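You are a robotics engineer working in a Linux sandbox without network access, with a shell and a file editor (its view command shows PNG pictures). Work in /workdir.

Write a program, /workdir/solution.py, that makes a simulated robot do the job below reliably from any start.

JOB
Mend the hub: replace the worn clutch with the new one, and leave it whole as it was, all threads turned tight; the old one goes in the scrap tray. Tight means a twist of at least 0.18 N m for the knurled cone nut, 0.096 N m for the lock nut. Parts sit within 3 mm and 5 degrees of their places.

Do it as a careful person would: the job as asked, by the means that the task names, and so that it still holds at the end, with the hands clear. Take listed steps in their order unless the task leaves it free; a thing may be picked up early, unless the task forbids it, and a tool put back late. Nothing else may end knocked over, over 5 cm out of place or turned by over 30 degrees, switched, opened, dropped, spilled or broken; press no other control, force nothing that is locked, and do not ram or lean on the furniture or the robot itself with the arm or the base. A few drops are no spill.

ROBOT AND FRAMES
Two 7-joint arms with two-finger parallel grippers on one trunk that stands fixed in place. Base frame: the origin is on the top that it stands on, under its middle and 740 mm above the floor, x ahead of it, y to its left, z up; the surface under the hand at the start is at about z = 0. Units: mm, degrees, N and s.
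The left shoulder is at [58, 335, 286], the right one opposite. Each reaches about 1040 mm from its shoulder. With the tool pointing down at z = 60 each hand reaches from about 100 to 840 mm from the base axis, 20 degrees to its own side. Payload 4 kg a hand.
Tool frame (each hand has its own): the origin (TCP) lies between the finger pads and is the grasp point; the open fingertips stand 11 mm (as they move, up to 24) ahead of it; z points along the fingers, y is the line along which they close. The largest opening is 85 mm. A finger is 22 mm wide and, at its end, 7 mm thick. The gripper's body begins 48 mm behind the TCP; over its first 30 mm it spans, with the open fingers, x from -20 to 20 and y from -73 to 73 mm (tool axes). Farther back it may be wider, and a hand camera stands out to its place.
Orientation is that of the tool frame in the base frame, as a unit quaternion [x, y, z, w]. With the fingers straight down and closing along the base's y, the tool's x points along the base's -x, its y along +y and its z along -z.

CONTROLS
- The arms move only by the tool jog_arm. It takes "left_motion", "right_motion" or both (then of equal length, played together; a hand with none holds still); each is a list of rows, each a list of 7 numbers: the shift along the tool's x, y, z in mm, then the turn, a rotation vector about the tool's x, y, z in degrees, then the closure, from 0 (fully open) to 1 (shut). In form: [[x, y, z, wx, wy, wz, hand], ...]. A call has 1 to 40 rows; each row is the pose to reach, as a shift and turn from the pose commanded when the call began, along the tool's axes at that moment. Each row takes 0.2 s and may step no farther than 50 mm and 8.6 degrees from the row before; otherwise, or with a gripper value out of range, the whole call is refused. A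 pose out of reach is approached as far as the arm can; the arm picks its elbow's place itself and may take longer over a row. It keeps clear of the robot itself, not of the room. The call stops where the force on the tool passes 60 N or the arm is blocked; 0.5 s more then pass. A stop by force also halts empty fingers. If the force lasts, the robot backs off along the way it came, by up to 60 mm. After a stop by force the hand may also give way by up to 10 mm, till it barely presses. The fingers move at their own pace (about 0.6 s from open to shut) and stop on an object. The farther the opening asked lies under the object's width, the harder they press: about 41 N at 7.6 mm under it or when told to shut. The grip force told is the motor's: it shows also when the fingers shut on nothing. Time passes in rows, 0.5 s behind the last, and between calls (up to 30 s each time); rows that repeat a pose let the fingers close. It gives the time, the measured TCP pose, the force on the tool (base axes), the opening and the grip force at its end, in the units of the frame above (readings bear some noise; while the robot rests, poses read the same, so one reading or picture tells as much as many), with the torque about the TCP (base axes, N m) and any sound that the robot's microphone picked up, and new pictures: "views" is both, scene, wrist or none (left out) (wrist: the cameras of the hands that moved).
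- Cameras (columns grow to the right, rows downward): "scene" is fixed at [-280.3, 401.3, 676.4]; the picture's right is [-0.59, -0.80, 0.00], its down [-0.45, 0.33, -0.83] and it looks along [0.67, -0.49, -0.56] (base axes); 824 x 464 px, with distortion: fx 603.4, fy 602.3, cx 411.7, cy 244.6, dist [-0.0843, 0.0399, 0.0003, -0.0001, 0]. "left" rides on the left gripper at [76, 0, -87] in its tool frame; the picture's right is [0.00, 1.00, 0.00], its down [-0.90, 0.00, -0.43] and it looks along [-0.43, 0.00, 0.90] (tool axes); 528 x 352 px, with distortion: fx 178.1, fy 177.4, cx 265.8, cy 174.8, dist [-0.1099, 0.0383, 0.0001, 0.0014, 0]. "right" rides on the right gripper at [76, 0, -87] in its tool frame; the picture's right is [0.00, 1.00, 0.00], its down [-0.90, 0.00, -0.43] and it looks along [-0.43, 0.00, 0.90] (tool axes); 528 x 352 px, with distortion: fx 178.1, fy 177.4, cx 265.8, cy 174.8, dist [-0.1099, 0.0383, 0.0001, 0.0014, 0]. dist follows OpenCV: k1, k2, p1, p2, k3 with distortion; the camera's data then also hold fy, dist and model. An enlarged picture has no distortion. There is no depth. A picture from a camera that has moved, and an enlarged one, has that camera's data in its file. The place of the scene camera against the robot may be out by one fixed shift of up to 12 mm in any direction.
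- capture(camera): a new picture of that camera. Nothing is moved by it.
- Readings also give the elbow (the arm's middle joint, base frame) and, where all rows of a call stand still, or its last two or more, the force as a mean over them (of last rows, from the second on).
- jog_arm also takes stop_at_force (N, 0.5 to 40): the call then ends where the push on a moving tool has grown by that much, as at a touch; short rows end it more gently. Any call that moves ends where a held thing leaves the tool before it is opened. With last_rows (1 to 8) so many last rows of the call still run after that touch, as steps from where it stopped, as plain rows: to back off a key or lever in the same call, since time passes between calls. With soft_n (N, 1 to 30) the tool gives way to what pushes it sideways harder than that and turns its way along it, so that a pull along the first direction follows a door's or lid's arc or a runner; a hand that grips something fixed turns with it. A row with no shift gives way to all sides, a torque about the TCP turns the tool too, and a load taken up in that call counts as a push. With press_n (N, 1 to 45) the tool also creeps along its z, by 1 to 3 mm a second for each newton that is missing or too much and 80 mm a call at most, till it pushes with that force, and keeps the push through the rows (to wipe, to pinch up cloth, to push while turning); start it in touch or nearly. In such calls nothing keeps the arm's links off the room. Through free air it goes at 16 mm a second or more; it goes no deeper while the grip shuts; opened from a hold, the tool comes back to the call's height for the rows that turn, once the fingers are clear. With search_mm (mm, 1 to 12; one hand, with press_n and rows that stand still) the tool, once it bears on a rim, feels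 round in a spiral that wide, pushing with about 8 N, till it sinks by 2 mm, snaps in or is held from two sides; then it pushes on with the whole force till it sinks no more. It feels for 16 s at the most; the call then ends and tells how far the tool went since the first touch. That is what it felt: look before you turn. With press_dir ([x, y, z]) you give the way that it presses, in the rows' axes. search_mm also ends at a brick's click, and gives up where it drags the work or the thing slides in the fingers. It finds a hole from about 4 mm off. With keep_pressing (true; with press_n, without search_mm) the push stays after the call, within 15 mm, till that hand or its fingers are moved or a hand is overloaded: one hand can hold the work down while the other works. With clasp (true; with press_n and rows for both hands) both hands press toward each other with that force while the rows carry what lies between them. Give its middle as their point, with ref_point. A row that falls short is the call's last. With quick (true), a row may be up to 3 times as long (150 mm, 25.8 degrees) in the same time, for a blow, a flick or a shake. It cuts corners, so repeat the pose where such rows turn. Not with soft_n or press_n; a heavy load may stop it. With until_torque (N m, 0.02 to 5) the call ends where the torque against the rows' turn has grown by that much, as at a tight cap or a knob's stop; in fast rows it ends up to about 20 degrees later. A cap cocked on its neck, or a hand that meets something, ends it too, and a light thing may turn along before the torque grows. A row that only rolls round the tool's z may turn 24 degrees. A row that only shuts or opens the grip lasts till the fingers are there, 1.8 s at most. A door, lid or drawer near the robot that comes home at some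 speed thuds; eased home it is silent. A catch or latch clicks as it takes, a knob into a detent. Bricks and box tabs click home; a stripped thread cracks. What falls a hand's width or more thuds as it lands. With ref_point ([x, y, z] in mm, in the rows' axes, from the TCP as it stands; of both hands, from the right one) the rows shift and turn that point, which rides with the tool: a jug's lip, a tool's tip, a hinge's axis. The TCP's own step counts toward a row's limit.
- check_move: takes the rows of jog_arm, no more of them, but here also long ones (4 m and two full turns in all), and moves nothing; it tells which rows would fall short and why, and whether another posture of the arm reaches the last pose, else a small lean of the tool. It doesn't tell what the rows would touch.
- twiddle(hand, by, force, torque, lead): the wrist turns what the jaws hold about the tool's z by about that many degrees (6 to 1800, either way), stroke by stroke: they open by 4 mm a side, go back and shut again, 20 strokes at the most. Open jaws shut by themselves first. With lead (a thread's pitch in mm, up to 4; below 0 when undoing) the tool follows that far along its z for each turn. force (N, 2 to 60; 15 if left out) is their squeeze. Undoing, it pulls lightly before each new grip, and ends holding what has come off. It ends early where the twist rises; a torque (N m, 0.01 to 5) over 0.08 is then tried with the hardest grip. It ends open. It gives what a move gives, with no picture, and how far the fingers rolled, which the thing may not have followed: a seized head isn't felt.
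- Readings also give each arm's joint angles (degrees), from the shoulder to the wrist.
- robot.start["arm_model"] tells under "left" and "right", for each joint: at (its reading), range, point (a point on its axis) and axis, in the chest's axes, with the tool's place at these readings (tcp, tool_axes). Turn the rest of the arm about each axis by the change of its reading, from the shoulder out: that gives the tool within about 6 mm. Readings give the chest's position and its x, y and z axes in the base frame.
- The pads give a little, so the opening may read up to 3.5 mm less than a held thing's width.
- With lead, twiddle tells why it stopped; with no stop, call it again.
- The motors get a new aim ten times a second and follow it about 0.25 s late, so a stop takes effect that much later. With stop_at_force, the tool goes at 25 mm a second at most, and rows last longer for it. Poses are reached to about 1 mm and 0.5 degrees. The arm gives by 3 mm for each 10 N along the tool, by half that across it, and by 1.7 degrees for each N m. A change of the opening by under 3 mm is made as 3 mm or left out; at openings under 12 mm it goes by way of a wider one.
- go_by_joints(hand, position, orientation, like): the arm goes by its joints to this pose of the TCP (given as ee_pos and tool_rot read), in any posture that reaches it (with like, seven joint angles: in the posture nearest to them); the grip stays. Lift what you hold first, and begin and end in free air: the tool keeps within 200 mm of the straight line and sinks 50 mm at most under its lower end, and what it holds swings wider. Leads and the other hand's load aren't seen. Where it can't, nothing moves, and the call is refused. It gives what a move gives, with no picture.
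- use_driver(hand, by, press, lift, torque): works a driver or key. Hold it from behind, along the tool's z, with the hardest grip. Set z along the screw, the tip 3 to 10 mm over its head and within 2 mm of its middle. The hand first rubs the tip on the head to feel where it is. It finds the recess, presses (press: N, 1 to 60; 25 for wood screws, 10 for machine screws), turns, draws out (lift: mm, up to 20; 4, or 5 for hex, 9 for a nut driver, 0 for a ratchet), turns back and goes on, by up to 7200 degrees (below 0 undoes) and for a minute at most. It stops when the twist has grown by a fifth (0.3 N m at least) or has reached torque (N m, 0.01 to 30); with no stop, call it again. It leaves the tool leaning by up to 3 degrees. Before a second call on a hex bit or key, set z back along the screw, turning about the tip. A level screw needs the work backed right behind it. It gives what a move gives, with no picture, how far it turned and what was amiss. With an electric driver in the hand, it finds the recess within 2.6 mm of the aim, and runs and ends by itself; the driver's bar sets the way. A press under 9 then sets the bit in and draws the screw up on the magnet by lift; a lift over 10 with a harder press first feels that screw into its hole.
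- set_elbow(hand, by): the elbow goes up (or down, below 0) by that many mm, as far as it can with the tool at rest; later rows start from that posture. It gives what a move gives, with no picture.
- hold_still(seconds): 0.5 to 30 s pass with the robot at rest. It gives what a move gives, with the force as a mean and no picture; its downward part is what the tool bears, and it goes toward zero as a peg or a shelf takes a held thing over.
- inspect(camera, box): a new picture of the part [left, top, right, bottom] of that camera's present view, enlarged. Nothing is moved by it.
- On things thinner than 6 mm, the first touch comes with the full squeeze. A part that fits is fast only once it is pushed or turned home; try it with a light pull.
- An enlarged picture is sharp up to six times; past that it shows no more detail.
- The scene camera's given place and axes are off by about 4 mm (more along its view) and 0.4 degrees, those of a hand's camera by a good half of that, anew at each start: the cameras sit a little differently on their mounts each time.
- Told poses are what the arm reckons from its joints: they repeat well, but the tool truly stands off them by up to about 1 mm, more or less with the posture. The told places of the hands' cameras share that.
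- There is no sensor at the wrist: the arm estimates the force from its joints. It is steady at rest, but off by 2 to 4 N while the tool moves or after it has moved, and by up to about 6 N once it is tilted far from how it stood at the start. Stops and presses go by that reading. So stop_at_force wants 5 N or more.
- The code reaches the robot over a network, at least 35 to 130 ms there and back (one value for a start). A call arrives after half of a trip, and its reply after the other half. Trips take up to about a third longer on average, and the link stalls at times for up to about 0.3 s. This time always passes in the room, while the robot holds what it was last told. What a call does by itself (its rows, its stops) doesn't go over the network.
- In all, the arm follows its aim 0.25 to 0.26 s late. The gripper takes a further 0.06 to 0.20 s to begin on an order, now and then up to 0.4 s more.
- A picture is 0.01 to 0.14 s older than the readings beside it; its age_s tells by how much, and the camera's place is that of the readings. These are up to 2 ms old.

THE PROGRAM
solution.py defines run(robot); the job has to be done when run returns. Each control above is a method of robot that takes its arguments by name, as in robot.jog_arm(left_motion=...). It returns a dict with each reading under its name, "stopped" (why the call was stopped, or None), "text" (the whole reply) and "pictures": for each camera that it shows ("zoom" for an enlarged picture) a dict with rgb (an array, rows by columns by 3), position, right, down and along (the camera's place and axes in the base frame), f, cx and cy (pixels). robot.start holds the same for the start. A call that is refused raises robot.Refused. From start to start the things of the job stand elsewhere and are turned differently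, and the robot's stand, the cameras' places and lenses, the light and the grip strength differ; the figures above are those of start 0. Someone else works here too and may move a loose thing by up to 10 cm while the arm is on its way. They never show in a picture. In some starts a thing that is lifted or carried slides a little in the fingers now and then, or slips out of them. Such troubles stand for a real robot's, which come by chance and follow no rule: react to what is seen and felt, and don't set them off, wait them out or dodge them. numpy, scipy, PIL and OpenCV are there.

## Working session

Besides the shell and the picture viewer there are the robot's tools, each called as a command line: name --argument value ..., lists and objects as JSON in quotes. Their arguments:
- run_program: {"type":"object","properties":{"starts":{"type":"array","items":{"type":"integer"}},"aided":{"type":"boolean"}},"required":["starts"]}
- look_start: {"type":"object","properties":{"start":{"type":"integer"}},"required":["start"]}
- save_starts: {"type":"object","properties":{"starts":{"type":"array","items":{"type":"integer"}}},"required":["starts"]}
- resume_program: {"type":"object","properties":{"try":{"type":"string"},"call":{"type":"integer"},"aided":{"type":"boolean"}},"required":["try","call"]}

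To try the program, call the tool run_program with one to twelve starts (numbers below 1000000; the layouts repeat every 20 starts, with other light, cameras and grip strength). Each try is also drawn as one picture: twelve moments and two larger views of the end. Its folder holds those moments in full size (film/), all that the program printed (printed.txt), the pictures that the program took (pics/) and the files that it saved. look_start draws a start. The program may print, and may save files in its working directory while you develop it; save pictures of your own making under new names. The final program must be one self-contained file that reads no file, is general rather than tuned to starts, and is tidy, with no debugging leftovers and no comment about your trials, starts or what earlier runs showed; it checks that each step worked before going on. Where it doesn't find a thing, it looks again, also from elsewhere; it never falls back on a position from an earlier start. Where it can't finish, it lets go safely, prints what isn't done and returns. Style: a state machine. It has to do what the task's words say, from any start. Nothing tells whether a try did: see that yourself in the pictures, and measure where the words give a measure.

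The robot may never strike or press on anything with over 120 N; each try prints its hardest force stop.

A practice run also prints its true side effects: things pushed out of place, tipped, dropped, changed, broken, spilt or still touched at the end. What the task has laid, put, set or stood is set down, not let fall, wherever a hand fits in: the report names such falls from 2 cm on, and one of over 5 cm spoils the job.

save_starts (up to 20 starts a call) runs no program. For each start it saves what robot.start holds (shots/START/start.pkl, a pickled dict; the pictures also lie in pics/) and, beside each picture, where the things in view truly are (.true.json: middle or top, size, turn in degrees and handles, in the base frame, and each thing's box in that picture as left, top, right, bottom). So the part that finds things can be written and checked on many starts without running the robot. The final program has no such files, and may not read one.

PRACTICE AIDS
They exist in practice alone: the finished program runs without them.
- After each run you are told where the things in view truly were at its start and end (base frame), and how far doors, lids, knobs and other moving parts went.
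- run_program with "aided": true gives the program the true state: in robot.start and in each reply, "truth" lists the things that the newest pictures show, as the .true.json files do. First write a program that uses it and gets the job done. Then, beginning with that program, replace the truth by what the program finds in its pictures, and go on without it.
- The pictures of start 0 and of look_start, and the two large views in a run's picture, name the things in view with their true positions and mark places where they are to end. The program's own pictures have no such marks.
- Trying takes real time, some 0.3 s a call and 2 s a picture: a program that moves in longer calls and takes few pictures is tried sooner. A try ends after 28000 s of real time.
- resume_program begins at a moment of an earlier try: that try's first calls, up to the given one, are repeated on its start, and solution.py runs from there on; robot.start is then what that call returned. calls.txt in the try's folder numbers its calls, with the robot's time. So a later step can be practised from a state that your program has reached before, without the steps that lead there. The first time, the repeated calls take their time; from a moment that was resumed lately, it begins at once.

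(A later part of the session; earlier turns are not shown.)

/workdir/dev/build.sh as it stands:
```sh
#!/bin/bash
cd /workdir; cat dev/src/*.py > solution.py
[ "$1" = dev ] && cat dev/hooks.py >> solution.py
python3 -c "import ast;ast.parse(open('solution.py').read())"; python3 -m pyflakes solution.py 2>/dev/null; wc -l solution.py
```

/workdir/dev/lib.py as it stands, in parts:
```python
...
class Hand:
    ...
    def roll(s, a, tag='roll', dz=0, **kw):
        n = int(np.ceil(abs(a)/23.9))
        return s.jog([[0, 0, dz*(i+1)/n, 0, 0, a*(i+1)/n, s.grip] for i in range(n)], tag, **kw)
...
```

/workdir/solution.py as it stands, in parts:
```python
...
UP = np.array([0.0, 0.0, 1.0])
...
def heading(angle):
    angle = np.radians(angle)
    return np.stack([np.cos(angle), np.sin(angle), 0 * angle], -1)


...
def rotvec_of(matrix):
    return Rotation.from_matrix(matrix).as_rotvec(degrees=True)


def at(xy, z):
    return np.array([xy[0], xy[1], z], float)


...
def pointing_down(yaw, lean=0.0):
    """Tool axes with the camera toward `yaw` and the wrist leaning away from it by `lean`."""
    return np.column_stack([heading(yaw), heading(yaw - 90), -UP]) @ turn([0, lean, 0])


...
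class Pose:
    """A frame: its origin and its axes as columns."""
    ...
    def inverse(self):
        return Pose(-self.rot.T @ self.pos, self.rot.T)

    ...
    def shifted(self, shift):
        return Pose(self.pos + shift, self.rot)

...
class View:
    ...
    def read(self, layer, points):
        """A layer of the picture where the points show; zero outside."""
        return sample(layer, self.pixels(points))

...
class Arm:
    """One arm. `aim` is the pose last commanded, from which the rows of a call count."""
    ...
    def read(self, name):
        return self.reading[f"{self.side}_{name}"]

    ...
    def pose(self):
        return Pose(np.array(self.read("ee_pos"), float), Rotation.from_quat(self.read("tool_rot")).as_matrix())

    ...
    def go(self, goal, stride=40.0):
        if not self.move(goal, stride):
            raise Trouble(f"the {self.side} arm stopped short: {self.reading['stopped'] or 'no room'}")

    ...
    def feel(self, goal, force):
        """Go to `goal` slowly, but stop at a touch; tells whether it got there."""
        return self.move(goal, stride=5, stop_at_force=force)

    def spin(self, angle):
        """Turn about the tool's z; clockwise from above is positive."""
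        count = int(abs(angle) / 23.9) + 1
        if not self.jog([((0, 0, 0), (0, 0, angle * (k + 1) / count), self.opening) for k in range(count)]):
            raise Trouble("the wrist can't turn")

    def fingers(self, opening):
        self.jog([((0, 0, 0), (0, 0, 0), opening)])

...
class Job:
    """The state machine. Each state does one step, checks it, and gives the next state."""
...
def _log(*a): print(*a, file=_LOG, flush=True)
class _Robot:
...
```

```bash
cd /workdir; head -14 runs/012_start20/log.txt | cut -c1-330; echo; grep -v "jog2[24] " runs/012_start21/log.txt | cut -c1-230 | head -150
```

```text
STATE survey #0 t=0 stack=5 held=None
  #1 jog2 t=1 p=[328.9 181.4 460.1] yaw=180 ln=0.2 F=[-0.6 -0.1 -0.5] w=85.2 g=0 q1=23 q7=152  
  #2 go_0 t=13 p=[289.4 657.7 459.8] yaw=145 ln=0.2 F=[ 0.8 -1.   0.7] w=85.2 g=0 q1=-11 q7=-69  
  #3 jog1 t=14 p=[ 354.6 -123.8  430. ] yaw=180 ln=0.2 F=[ 0.7 -0.4  0.1] w=85.2 g=0 q1=34 q7=145  
  #4 jog6 t=16 p=[ 301.9 -320.1  430.1] yaw=159 ln=11.9 F=[ 3.8 -0.3 -1. ] w=85.2 g=0 q1=14 q7=160  
  #7 jog6 t=19 p=[307.3 -81.3 430. ] yaw=180 ln=12.4 F=[ 2.2  0.6 -1.2] w=85.2 g=0 q1=35 q7=139  
  #10 jog6 t=23 p=[305.6 131.9 430.6] yaw=180 ln=11.8 F=[ 0.8 -1.5 -1.1] w=85.2 g=0 q1=52 q7=115  
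TROUBLE survey the right arm stopped short: no room
Traceback (most recent call last):
  File "solution.py", line 1221, in run
    try: job.run()
         ~~~~~~~^^
  File "solution.py", line 853, in run
    state = state()

STATE survey #0 t=0 stack=5 held=None
  #1 jog2 t=1 p=[355.4 120.6 460. ] yaw=180 ln=0.0 F=[ 1.2 -1.2 -0.5] w=85.1 g=0 q1=17 q7=142  
  #2 go_0 t=12 p=[289.2 657.7 459.8] yaw=145 ln=0.2 F=[ 1.1 -1.6  1. ] w=85.1 g=0 q1=-10 q7=-69  
  #3 jog2 t=14 p=[ 409.9 -207.9  430.6] yaw=180 ln=0.3 F=[-0.1  1.1  0.2] w=85.1 g=0 q1=-29 q7=143  
  #4 jog5 t=15 p=[ 302.4 -319.7  429.6] yaw=159 ln=11.8 F=[2.1 0.  3.3] w=85.1 g=0 q1=-70 q7=163  
  #7 jog6 t=19 p=[306.  -81.6 430.8] yaw=180 ln=12.1 F=[0.1 0.7 2. ] w=85.1 g=0 q1=-4 q7=118  
  #10 jog6 t=24 p=[307.6 138.4 431.2] yaw=179 ln=11.8 F=[1.4 0.6 3. ] w=85.1 g=0 q1=54 q7=116  
  #13 jog12 t=30 p=[120.3   4.7 433. ] yaw=91 ln=10.6 F=[0.2 0.2 1.8] w=85.1 g=0 q1=67 q7=14  
STATE find_hub #15 t=31 stack=5 held=None
  #16 jog14 t=34 p=[210.3  49.7 432.9] yaw=188 ln=0.4 F=[-1.6 -0.4  1.5] w=85.1 g=0 q1=62 q7=118  
  #17 jog3 t=36 p=[210.7  49.6 318.9] yaw=188 ln=0.2 F=[-2.2  0.   2.6] w=85.1 g=0 q1=60 q7=118  
   #20 SEE sprocket table m=0.64 [211.8  50.4 112.1] tilt=0.0 spin=-0 err=[1.8 0.4 0.1] ttilt=0 tyaw=-90.0 
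STATE measure_hub #20 t=37 stack=5 held=None
  #21 jog1 t=38 p=[210.6  49.7 319.4] yaw=188 ln=0.3 F=[-2.2  0.   2.6] w=85.1 g=0 q1=60 q7=118  
  #22 jog2 t=40 p=[211.2  50.1 269.8] yaw=188 ln=0.3 F=[0.8 0.5 4.4] w=85.1 g=0 q1=62 q7=117  
   #24 SEE lock nut hub m=0.85 [211.5  50.1 146.4] tilt=0.0 spin=30 err=[1.5 0.1 1.4] ttilt=0 tyaw=-90.0 
   #24 SEE sprocket hub m=0.64 [211.7  50.2 112.7] tilt=0.1 spin=-0 err=[1.7 0.2 0.7] ttilt=0 tyaw=-90.0 
  #25 jog1 t=42 p=[211.3  50.2 270.2] yaw=188 ln=0.3 F=[0.7 0.4 4.4] w=85.1 g=0 q1=62 q7=117  
  #26 jog2 t=43 p=[212.6  50.9 194.9] yaw=188 ln=0.3 F=[ 0.6 -0.7  1.9] w=85.1 g=0 q1=61 q7=116  
   #28 SEE lock nut hub m=0.91 [211.2  49.8 147. ] tilt=0.0 spin=30 err=[ 1.2 -0.2  2. ] ttilt=0 tyaw=-90.0 
   #28 SEE sprocket hub m=0.67 [211.7  50.  112.8] tilt=0.1 spin=-0 err=[1.7 0.  0.8] ttilt=0 tyaw=-90.0 
  #29 jog6 t=47 p=[212.3  49.8 194.5] yaw=68 ln=0.3 F=[0.5 1.1 1.6] w=85.1 g=0 q1=117 q7=44  
  #30 jog1 t=49 p=[211.3  49.3 194.5] yaw=68 ln=0.3 F=[0.7 1.4 1.6] w=85.1 g=0 q1=118 q7=44  
   #32 SEE lock nut hub m=0.87 [209.4  51.7 147. ] tilt=0.0 spin=30 err=[-0.6  1.7  2. ] ttilt=0 tyaw=-90.0 
   #32 SEE sprocket hub m=0.61 [209.3  51.3 112.9] tilt=0.1 spin=-0 err=[-0.7  1.3  0.9] ttilt=0 tyaw=-90.0 
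  #33 jog6 t=53 p=[211.1  50.3 194.5] yaw=-52 ln=0.3 F=[0.3 0.8 3.3] w=85.1 g=0 q1=118 q7=-75  
  #34 jog1 t=54 p=[211.9  50.3 195.3] yaw=-52 ln=0.3 F=[0.4 0.2 3.4] w=85.1 g=0 q1=118 q7=-74  
   #36 SEE lock nut hub m=0.89 [212.   52.2 147.2] tilt=0.0 spin=30 err=[2.  2.2 2.2] ttilt=0 tyaw=-90.0 
   #36 SEE sprocket hub m=0.59 [211.6  52.6 113.1] tilt=0.1 spin=-0 err=[1.6 2.6 1.1] ttilt=0 tyaw=-90.0 
   CAL [210.8  51.3   0. ] [ 1.6 -0.9  0.8] [ 0.3 -0.6 -0.5] rms 0.23
STATE find_tray #36 t=55 stack=5 held=None
  #37 jog4 t=57 p=[211.4  49.5 330.2] yaw=-52 ln=0.1 F=[ 0.8 -0.8  1. ] w=85.1 g=0 q1=121 q7=-83  
  #38 jog9 t=60 p=[ 329.9 -238.3  328.2] yaw=249 ln=11.8 F=[-1.1 -0.2  3.5] w=85.1 g=0 q1=97 q7=-96  
   #40 TRAY [ 307.5 -292.5    0. ] share=0.91 err=[1.5 1.5]
STATE find_clutch #40 t=61 stack=5 held=None
  #41 jog10 t=65 p=[292.1 152.9 328.3] yaw=-70 ln=12.0 F=[-0.8 -0.1  1.9] w=85.1 g=0 q1=93 q7=-110  
  #42 jog1 t=66 p=[292.8 152.6 300.5] yaw=-70 ln=12.0 F=[-0.9 -1.3  3. ] w=85.1 g=0 q1=94 q7=-109  
   #45 SEE new clutch table m=0.56 [307.5 106.7  12.2] tilt=0.0 spin=0 err=[0.5 1.7 0.2] ttilt=0 tyaw=135.0 
STATE unscrew #45 t=67 stack=5 held=None
  #46 jog1 t=69 p=[291.6 153.7 299.4] yaw=-70 ln=12.0 F=[-0.6 -1.6  2.8] w=32.9 g=0 q1=95 q7=-109  
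  #47 jog4 t=71 p=[209.8  51.8 300.1] yaw=-60 ln=0.3 F=[-0.1  1.3  0.6] w=32.9 g=0 q1=121 q7=-94  
  #48 jog3 t=72 p=[210.3  51.5 204.4] yaw=-60 ln=0.2 F=[-0.2 -0.4  2.5] w=32.9 g=0 q1=117 q7=-87  
   #50 SEE lock nut hub m=0.92 [211.   50.9 145.9] tilt=0.1 spin=30 err=[1.  0.9 0.9] ttilt=0 tyaw=-90.0 
  #51 jog1 t=74 p=[210.7  51.1 178. ] yaw=-60 ln=0.1 F=[0.  0.7 3.8] w=32.9 g=0 q1=116 q7=-86  
  #53 jog1 t=76 p=[210.3  51.5 166. ] yaw=-60 ln=0.1 F=[-1.2  0.4  2.2] w=32.9 g=0 q1=115 q7=-84  
  #63 jog7 t=148 p=[210.   49.9 172.6] yaw=61 ln=0.3 F=[-1.7 -4.1  1.2] w=19.2 g=30 q1=60 q7=-13  
  #64 jog1 t=149 p=[210.1  49.9 172.6] yaw=61 ln=0.3 F=[-1.5 -3.9  1. ] w=19.2 g=31 q1=60 q7=-13  
   #65 SEE lock nut held m=0.84 [210.9  51.6 151.3] tilt=0.4 spin=151 err=[0.9 1.6 0.3] ttilt=1 tyaw=31.0 hold[ 1.7  0.  21.6] seen-hold=[ 0.3 -0.2 -0.3] pitch=[ 0.  -0.4 -0.4] true-hold=[-1.6 -0.2  0. ]
  #66 jog5 t=151 p=[210.7  52.3 193.9] yaw=60 ln=0.1 F=[ 0.8 -0.4  0.3] w=19.2 g=30 q1=60 q7=-13  
   #68 SEE lock nut held m=0.80 [211.3  53.4 172. ] tilt=0.6 spin=150 err=[0.3 1.4 0. ] ttilt=0 tyaw=31.0 hold[ 1.7  0.  21.6] seen-hold=[-0.1 -0.  -0.2] pitch=[-0.  -0.7 -0.4] true-hold=[-1.5  0.4 -0.2]
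STATE set_down #68 t=152 stack=4 held=lock nut
  #69 jog1 t=153 p=[210.4  52.1 218.8] yaw=60 ln=0.1 F=[ 0.7 -0.5  0.6] w=19.2 g=30 q1=60 q7=-13  
  #70 jog4 t=155 p=[ 98.2 158.6 217.6] yaw=70 ln=0.6 F=[-0.4  0.9  1.3] w=19.2 g=30 q1=76 q7=-22  
  #71 jog5 t=156 p=[ 98.8 157.7  55.7] yaw=70 ln=0.5 F=[0.6 0.3 1.9] w=19.2 g=30 q1=78 q7=-26  
  #72 check {'stopped': None, 'text': 'every row is in reach'}
  #73 jog7 t=159 p=[ 99.7 157.4  26.1] yaw=70 ln=0.6 F=[-0.7  0.1  3.6] w=19.2 g=30 q1=78 q7=-26 stopped in row 7 (right hand): the force on the tool changed by as much as was asked; the commanded pose now lies on the row's line, 
  #74 jog1 t=160 p=[ 99.7 157.4  26. ] yaw=70 ln=0.6 F=[-0.8  0.4  3. ] w=33.2 g=0 q1=78 q7=-26  
  #75 jog2 t=161 p=[ 99.5 157.5  81.1] yaw=70 ln=0.5 F=[0.6 0.  1.3] w=33.2 g=0 q1=77 q7=-25  
   #77 SEE lock nut table m=0.92 [100.2 159.    5. ] tilt=0.0 spin=161 err=[ 0.2  1.  -0. ] ttilt=0 tyaw=41.0 
STATE unscrew #77 t=162 stack=4 held=None
  #78 jog1 t=163 p=[ 99.4 157.7  81. ] yaw=70 ln=0.6 F=[0.7 0.2 1.1] w=39.1 g=0 q1=77 q7=-25  
  #79 jog3 t=165 p=[ 99.  157.5 194.1] yaw=70 ln=0.4 F=[ 0.3 -1.   1.1] w=39.1 g=0 q1=76 q7=-23  
  #80 jog15 t=168 p=[210.2  50.1 193.5] yaw=-52 ln=0.1 F=[0.5 1.  2. ] w=39.1 g=0 q1=79 q7=-114  
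   #82 SEE cone nut hub m=0.33 [211.1  50.5 134. ] tilt=0.0 spin=-0 err=[ 1.1  0.5 -0. ] ttilt=0 tyaw=-90.0 
  #83 jog1 t=171 p=[211.1  50.7 165.5] yaw=-52 ln=0.1 F=[0.4 1.2 1.7] w=39.1 g=0 q1=78 q7=-113  
  #85 jog1 t=173 p=[210.6  52.  153.4] yaw=-52 ln=0.1 F=[ 1.1 -1.6  3.1] w=39.1 g=0 q1=78 q7=-113  
  #95 jog7 t=246 p=[210.2  49.9 160.2] yaw=69 ln=0.3 F=[-0.5 -5.   3.3] w=25.6 g=33 q1=60 q7=-6  
  #96 jog1 t=246 p=[210.3  49.8 160.2] yaw=69 ln=0.3 F=[-0.3 -4.9  2.9] w=25.6 g=33 q1=60 q7=-6  
   #97 SEE cone nut held m=0.38 [210.5  51.4 138.9] tilt=2.0 spin=159 err=[ 0.5  1.4 -1.1] ttilt=1 tyaw=5.0 hold[ 1.7 -0.  20.2] seen-hold=[-0.  -0.4  1.1] pitch=[ 0.  2. -0.] true-hold=[-1.5 -0.3  0. ]
  #98 jog7 t=248 p=[210.9  52.4 192.2] yaw=68 ln=0.1 F=[1.2 1.3 0.4] w=25.6 g=33 q1=60 q7=-5  
   #100 SEE cone nut held m=0.44 [211.4  53.7 172. ] tilt=2.4 spin=158 err=[0.4 0.7 0. ] ttilt=0 tyaw=4.0 hold[ 1.7 -0.  20.2] seen-hold=[-0.   0.2  0.5] pitch=[ 0.   2.2 -0. ] true-hold=[-0.8  0.1  0.5]
STATE set_down #100 t=250 stack=3 held=cone nut
  #101 jog1 t=251 p=[210.5  51.5 217.6] yaw=68 ln=0.0 F=[0.5 1.2 1. ] w=25.6 g=33 q1=59 q7=-5  
  #102 jog5 t=252 p=[309.6 -82.  217.6] yaw=60 ln=0.3 F=[ 0.1 -0.6  1.9] w=25.6 g=34 q1=40 q7=14  
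  #103 jog5 t=254 p=[309.6 -81.3  55.6] yaw=60 ln=0.5 F=[-0.7 -0.4  0.6] w=25.6 g=33 q1=42 q7=10  
  #104 check {'stopped': None, 'text': 'every row is in reach'}
  #105 jog7 t=256 p=[310.  -81.6  26.1] yaw=60 ln=0.5 F=[-0.8  1.   3.3] w=25.6 g=32 q1=42 q7=10 stopped in row 7 (right hand): the force on the tool changed by as much as was asked; the commanded pose now lies on the row's line, 
  #106 jog1 t=258 p=[310.  -81.6  26. ] yaw=60 ln=0.5 F=[-0.8  1.2  2.8] w=38.4 g=0 q1=42 q7=10  
  #107 jog2 t=258 p=[309.3 -82.   81.5] yaw=60 ln=0.4 F=[1.4 1.4 0.6] w=38.4 g=0 q1=41 q7=11  
   #109 SEE cone nut table m=0.44 [310.8 -79.8   6. ] tilt=0.0 spin=150 err=[0.8 1.2 0. ] ttilt=0 tyaw=-4.0 
STATE take_off #109 t=260 stack=3 held=None
  #110 jog1 t=261 p=[309.5 -81.6  80.9] yaw=60 ln=0.4 F=[1.1 1.2 0.6] w=51.7 g=0 q1=41 q7=11  
  #111 jog3 t=262 p=[309.5 -81.4 197.7] yaw=60 ln=0.2 F=[-0.4 -0.1  2.5] w=51.7 g=0 q1=38 q7=13  
  #112 jog5 t=264 p=[211.9  50.7 198.1] yaw=80 ln=0.2 F=[-0.4  0.6  0.7] w=51.7 g=0 q1=56 q7=5  
  #113 check {'stopped': None, 'text': 'every row is in reach'}
   #115 SEE sprocket hub m=0.63 [210.6  51.4 111.7] tilt=0.1 spin=-0 err=[ 0.6  1.4 -0.3] ttilt=0 tyaw=-90.0 
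  #116 jog2 t=267 p=[210.4  51.7 156.7] yaw=80 ln=0.2 F=[ 0.4 -0.5  3.1] w=51.7 g=0 q1=57 q7=3  
  #118 jog1 t=270 p=[209.9  52.1 142.6] yaw=80 ln=0.3 F=[1.  0.1 2.3] w=51.7 g=0 q1=57 q7=3  
  #119 jog1 t=272 p=[210.1  52.  142.4] yaw=80 ln=0.3 F=[ 1.4 -0.2  2.3] w=34.4 g=38 q1=57 q7=3  
   #120 SEE sprocket held m=0.55 [210.2  51.  111.4] tilt=0.3 spin=-0 err=[ 1.2  1.  -0.6] ttilt=0 tyaw=-90.0 hold[-0.7 -0.  30.6] seen-hold=[-0.4  0.3  0.4] pitch=[-0.1 -0.3  0.1] true-hold=[-1.6 -0.7 -0.2]
  #121 jog14 t=275 p=[210.5  51.9 212.3] yaw=80 ln=0.3 F=[ 1.8 -0.4 -1.3] w=34.4 g=37 q1=55 q7=5  
   #123 SEE sprocket held m=0.65 [210.1  50.5 180.4] tilt=0.3 spin=-0 err=[ 0.1  0.5 -0.6] ttilt=0 tyaw=-90.0 hold[-0.7 -0.  30.6] seen-hold=[-0.7 -0.   1. ] pitch=[-0.  -0.3  0.4] true-hold=[-1.2 -0.1  0.4]
STATE set_down #123 t=276 stack=2 held=sprocket
  #124 jog2 t=278 p=[209.7  52.  262.7] yaw=80 ln=0.3 F=[ 0.4  0.2 -1.3] w=34.4 g=37 q1=55 q7=6  
  #125 jog6 t=279 p=[240.4 250.5 261.7] yaw=80 ln=0.1 F=[-0.4 -0.4  0.6] w=34.4 g=37 q1=67 q7=3  
  #126 jog5 t=281 p=[240.7 251.5  76.9] yaw=80 ln=0.3 F=[0.2 1.  0.7] w=34.4 g=38 q1=66 q7=0  
  #127 check {'stopped': None, 'text': 'every row is in reach'}
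  #128 jog7 t=283 p=[240.2 251.1  46.3] yaw=80 ln=0.3 F=[-0.5 -1.4  5.9] w=34.4 g=38 q1=67 q7=0  
  #129 jog1 t=285 p=[240.2 251.2  46.3] yaw=80 ln=0.3 F=[0.  0.3 1.5] w=48.8 g=0 q1=67 q7=-0  
  #130 jog2 t=286 p=[240.8 250.4  97.9] yaw=80 ln=0.3 F=[-0.6 -0.6  0.9] w=48.8 g=0 q1=66 q7=0  
   #132 SEE sprocket table m=0.68 [240.3 250.5  15.6] tilt=0.1 spin=-0 err=[ 0.3  1.5 -0.4] ttilt=0 tyaw=-90.0 
STATE take_off #132 t=287 stack=2 held=None
  #133 jog1 t=289 p=[240.7 250.6  97.4] yaw=80 ln=0.3 F=[-0.6 -0.6  1. ] w=60.8 g=0 q1=66 q7=0  
  #134 jog3 t=290 p=[240.1 250.7 179.8] yaw=80 ln=0.3 F=[0.1 1.7 0.5] w=60.8 g=0 q1=66 q7=2  
  #135 jog6 t=292 p=[210.2  51.2 179.8] yaw=80 ln=0.2 F=[ 0.7 -0.4  2.7] w=60.8 g=0 q1=56 q7=3  
  #136 check {'stopped': None, 'text': 'every row is in reach'}
   #138 SEE shell hub m=0.64 [210.4  50.9  72.9] tilt=0.1 spin=0 err=[ 0.4  0.9 -1.1] ttilt=0 tyaw=-90.0 
  #139 jog2 t=294 p=[210.5  50.9 139.7] yaw=80 ln=0.3 F=[0.9 2.1 1.2] w=60.8 g=0 q1=56 q7=3  
  #141 jog2 t=296 p=[210.9  51.9 123.7] yaw=80 ln=0.2 F=[ 1.1 -0.1  2.6] w=60.8 g=0 q1=57 q7=1  
  #142 jog1 t=298 p=[211.   52.2 124.1] yaw=80 ln=0.3 F=[0.8 0.4 2.4] w=44.1 g=38 q1=57 q7=1  
   #143 SEE shell held m=0.57 [210.8  50.8  72.6] tilt=0.3 spin=0 err=[ 0.8  0.8 -1.4] ttilt=0 tyaw=-90.0 hold[-0.7  0.  50.3] seen-hold=[-0.5 -0.2  1.2] pitch=[ 0.1  0.2 -0. ] true-hold=[-1.5 -0.8 -0.2]
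  #144 jog26 t=301 p=[210.9  52.5 178.7] yaw=80 ln=0.1 F=[0.1 0.1 1.8] w=34.0 g=0 q1=56 q7=3 stopped in row 12 (right hand): the held thing left the tool; the commanded pose is now the measured one stopped in row 12 (right hand): 
TROUBLE take_off the shell doesn't lift
Traceback (most recent call last):
  File "solution.py", line 1221, in run
    try: job.run()
         ~~~~~~~^^
  File "solution.py", line 853, in run
    state = state()
  File "solution.py", line 1214, in g
    try: return f(s, *a, **k)
                ~^^^^^^^^^^^^
  File "solution.py", line 1043, in take_off
    self.lift(AXLE_TOP + 12)
    ~~~~~~~~~^^^^^^^^^^^^^^^
  File "solution.py", line 984, in lift
    raise Trouble(f"the {bench.held.name} doesn't lift")
<run_path>.Trouble: the shell doesn't lift

END {'clutch': ([307.0, 105.0, 12.0], 0), 'hub shell': ([210.0, 50.0, 74.0], 0), 'sprocket driver': ([240.0, 249.0, 16.0], 0), 'knurled cone nut': ([310.0, -81.0, 6.0], 0), 'lock nut': ([100.0, 158.0, 5.0], 0), 'worn clutch': ([20
END {'clutch': ([307.0, 105.0, 12.0], 0), 'hub shell': ([210.0, 50.0, 74.0], 0), 'sprocket driver': ([240.0, 249.0, 16.0], 0), 'knurled cone nut': ([310.0, -81.0, 6.0], 0), 'lock nut': ([100.0, 158.0, 5.0], 0), 'worn clutch': ([20
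```

```bash
cd /workdir
grep -h "#73 \|#144 " runs/012_start21/log.txt | cut -c130-700
cat > dev/x1.py <<'E'
def run(robot):
    r=_Robot(robot); job=_G['job']=Job(r); arm=job.arm; left=Arm(r,'left')
    def el(tag): _log(tag,'elbow',arm.read('elbow'),arm.read('joint angles'),'err',arm.pose.pos-arm.aim.pos)
    left.go(Pose(at(left.aim.pos, 460), left.aim.rot))
    r.go_by_joints(hand="left", position=at(left.shoulder + 400 * heading(60), 460).tolist(), orientation=Rotation.from_matrix(pointing_down(60 - 140)).as_quat().tolist(), like=[-60, 10, 0, 80, 0, 90, 140])
    arm.go(Pose(at(arm.aim.pos, 430), arm.aim.rot))
    arm.go(Pose(np.array([210,100,330.]),pointing_down(190))); el('a')
    arm.spin(240); el('b')
    arm.reading=r.set_elbow(hand='right',by=300); el('c')
    arm.spin(-240); el('d'); arm.spin(240); el('e'); arm.spin(-120); el('f')
    arm.reading=r.go_by_joints(hand='right',position=[210,100,330],orientation=Rotation.from_matrix(pointing_down(70)).as_quat().tolist(),like=[70,20,0,90,0,70,0]); arm.aim=Pose(np.array([210,100,330.]),pointing_down(70)); el('g')
    arm.go(arm.aim.shifted(-80*UP)); el('h')
    for k in range(3): arm.reading=r.hold_still(seconds=0.5); el('still')
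    for k in range(3): arm.feel(arm.aim.shifted(-6*UP),10); el('feel')
    for k in range(2): arm.reading=r.hold_still(seconds=0.5); el('still')
    for p,y,l in (([0,0,200],70,0),([3,120,27],-90,35),([3,120,27],0,35),([3,120,27],90,0),([99,-25,27],90,0),([900,0,27],70,0)):
        st=arm.aim.inverse()*Pose(np.array(p,float),pointing_down(y,l)); r.check_move(right_motion=[[*map(float,st.pos),*map(float,rotvec_of(st.rot)),0]])
    arm.fingers(0); arm.go(Pose(np.array([250,-200,250.]),arm.aim.rot)); arm.go(arm.aim.shifted(-210*UP)); arm.feel(arm.aim.shifted(-30*UP),8); _log(arm.reading['stopped']); arm.go(arm.aim.shifted(50*UP))
E
dev/build.sh dev; cat dev/x1.py >> solution.py
```

```text
he force on the tool changed by as much as was asked; the commanded pose now lies on the row's line, as far along as the tool got stopped in row 7 (right hand): the force on the tool changed by as much as was asked; the commanded pose now lies on the row's line, as far along as the tool got
held thing left the tool; the commanded pose is now the measured one stopped in row 12 (right hand): the held thing left the tool; the commanded pose is now the measured one
1226 solution.py
```

run_program --starts '[20]' --aided true

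```text
start 20: the program ran to its end; ended at 49 s after 30 calls; force stops 0; side effects: none; picture: runs/013_start20/film.png
truly, at the start (base frame, mm): clutch middle [261.0, -106.0, 12.0], turned -33.0 degrees; hub shell middle [210.0, 100.0, 74.0], turned -90.0 degrees; sprocket driver middle [210.0, 100.0, 112.0], turned -90.0 degrees; knurled cone nut middle [210.0, 100.0, 134.0], turned -90.0 degrees; lock nut middle [210.0, 100.0, 145.0], turned -90.0 degrees; scrap tray top [451.0, -271.0, 4.0], turned -110.0 degrees; hub leaflet middle [453.0, 120.0, 133.0], turned -77.0 degrees
truly, at the end (base frame, mm): clutch middle [261.0, -106.0, 12.0], turned -33.0 degrees; hub shell middle [210.0, 100.0, 74.0], turned -90.0 degrees; sprocket driver middle [210.0, 100.0, 112.0], turned -90.0 degrees; knurled cone nut middle [210.0, 100.0, 134.0], turned -90.0 degrees; lock nut middle [210.0, 100.0, 145.0], turned -90.0 degrees; scrap tray top [451.0, -271.0, 4.0], turned -110.0 degrees; scrap tray middle [451.0, -271.0, 14.0], turned -110.0 degrees; shampoo button middle [236.0, -560.0, 18.0], turned -90.0 degrees; hub leaflet middle [453.0, 120.0, 133.0], turned -77.0 degrees; pump valve middle [300.0, -575.0, 36.0], turned -90.0 degrees; pump valve middle [300.0, -630.0, 36.0], turned -90.0 degrees; pump holder middle [300.0, -630.0, 22.0], turned 0.0 degrees; body wash button middle [236.0, -640.0, 18.0], turned -90.0 degrees; locking bar middle [186.0, -640.0, 9.0], turned -90.0 degrees
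```

```bash
cd /workdir; grep -v "jog" runs/013_start20/log.txt | cut -c1-420
```

```text
  #2 go_0 t=6 p=[259.7 676.8 459.9] yaw=-80 ln=0.2 F=[ 0.5 -0.7  0.1] w=85.2 g=0 q1=-61 q7=140  
a elbow [140.0, -204.3, 679.1] [59.8, 21.1, -15.9, 77.0, 5.4, 82.9, 114.7] err [ 0.9 -0.6  0.7]
b elbow [-28.0, -102.0, 629.0] [113.6, 34.6, 78.6, 79.0, -34.0, 92.9, -89.2] err [0.4 0.2 0.5]
  #6 set0 t=16 p=[210.7  99.4 330.2] yaw=-50 ln=0.3 F=[ 2.5 -1.  -1.4] w=85.2 g=0 q1=98 q7=-106  
c elbow [43.9, -165.0, 672.9] [97.8, 22.6, 42.2, 78.7, -15.3, 84.4, -106.4] err [ 0.7 -0.6  0.2]
d elbow [269.2, -210.1, 631.1] [32.1, 35.7, -71.8, 76.2, 33.6, 90.7, 90.7] err [ 0.7 -0.1  0. ]
e elbow [-25.0, -109.1, 634.1] [113.6, 33.3, 76.6, 79.5, -32.4, 91.4, -90.9] err [ 0.7  0.2 -0.1]
f elbow [138.0, -204.0, 680.1] [60.6, 20.8, -14.9, 77.3, 5.4, 82.5, -5.3] err [ 1.3 -0.5 -0.1]
  #10 go_0 t=28 p=[210.3 100.1 329.8] yaw=70 ln=0.1 F=[0.8 0.  0.6] w=85.2 g=0 q1=71 q7=-1  
g elbow [111.0, -195.9, 680.9] [71.2, 19.9, 0.9, 77.7, -0.3, 82.3, -0.6] err [ 0.3  0.1 -0.2]
h elbow [118.9, -178.0, 674.1] [70.7, 22.7, 0.0, 88.8, 0.1, 68.5, -1.0] err [-0.2 -0.2 -0.5]
still elbow [119.0, -178.9, 674.1] [70.7, 22.6, 0.0, 88.7, 0.1, 68.6, -1.0] err [-0.5 -0.3  0.2]
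still elbow [119.0, -178.9, 674.1] [70.7, 22.6, 0.0, 88.7, 0.1, 68.6, -1.0] err [-0.5 -0.3  0.1]
still elbow [119.0, -178.9, 674.1] [70.7, 22.6, 0.0, 88.7, 0.1, 68.6, -1.0] err [-0.5 -0.3  0.1]
feel elbow [120.1, -177.0, 673.2] [70.6, 23.0, 0.0, 89.5, 0.1, 67.5, -1.0] err [-0.3 -0.4 -0.6]
feel elbow [120.9, -173.8, 672.1] [70.5, 23.4, -0.2, 89.9, 0.2, 66.7, -0.6] err [0.3 0.2 0.8]
feel elbow [121.7, -171.9, 671.2] [70.5, 23.7, -0.3, 90.6, 0.2, 65.7, -0.6] err [0.2 0.2 0.2]
still elbow [122.0, -173.0, 671.0] [70.5, 23.7, -0.3, 90.7, 0.2, 65.6, -0.6] err [0.  0.1 0.1]
still elbow [122.0, -173.0, 671.0] [70.5, 23.7, -0.3, 90.7, 0.2, 65.6, -0.6] err [0.  0.1 0. ]
  #20 check {'stopped': None, 'text': "right hand would fall short: row 1 (row 1: the arm would meet the robot's body; short by 32.0 mm and 0.0 degrees; no clear posture reaches the last pose from here)"}
  #21 check {'stopped': None, 'text': 'right hand would fall short: row 1 (row 1: the arm would meet the other arm; short by 66.0 mm and 36.0 degrees; no clear posture reaches the last pose from here; it does with the tool turned by [0.0, -12.0, 9.0] degrees about the base axes)'}
  #22 check {'stopped': None, 'text': "right hand would fall short: row 1 (row 1: the arm would meet the robot's body; short by 53.0 mm and 14.0 degrees; another posture of the arm reaches the last pose)"}
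  #23 check {'stopped': None, 'text': 'every row is in reach'}
  #24 check {'stopped': None, 'text': "right hand would fall short: row 1 (row 1: the arm would meet the robot's body; short by 25.0 mm and 2.0 degrees; no clear posture reaches the last pose from here)"}
  #25 check {'stopped': None, 'text': 'right hand would fall short: row 1 (row 1: joint 4 at its end (1 is at the shoulder); short by 217.0 mm and 0.0 degrees; no clear posture reaches the last pose from here)'}
stopped in row 5 (right hand): the force on the tool changed by as much as was asked; the commanded pose now lies on the row's line, as far along as the tool got
```

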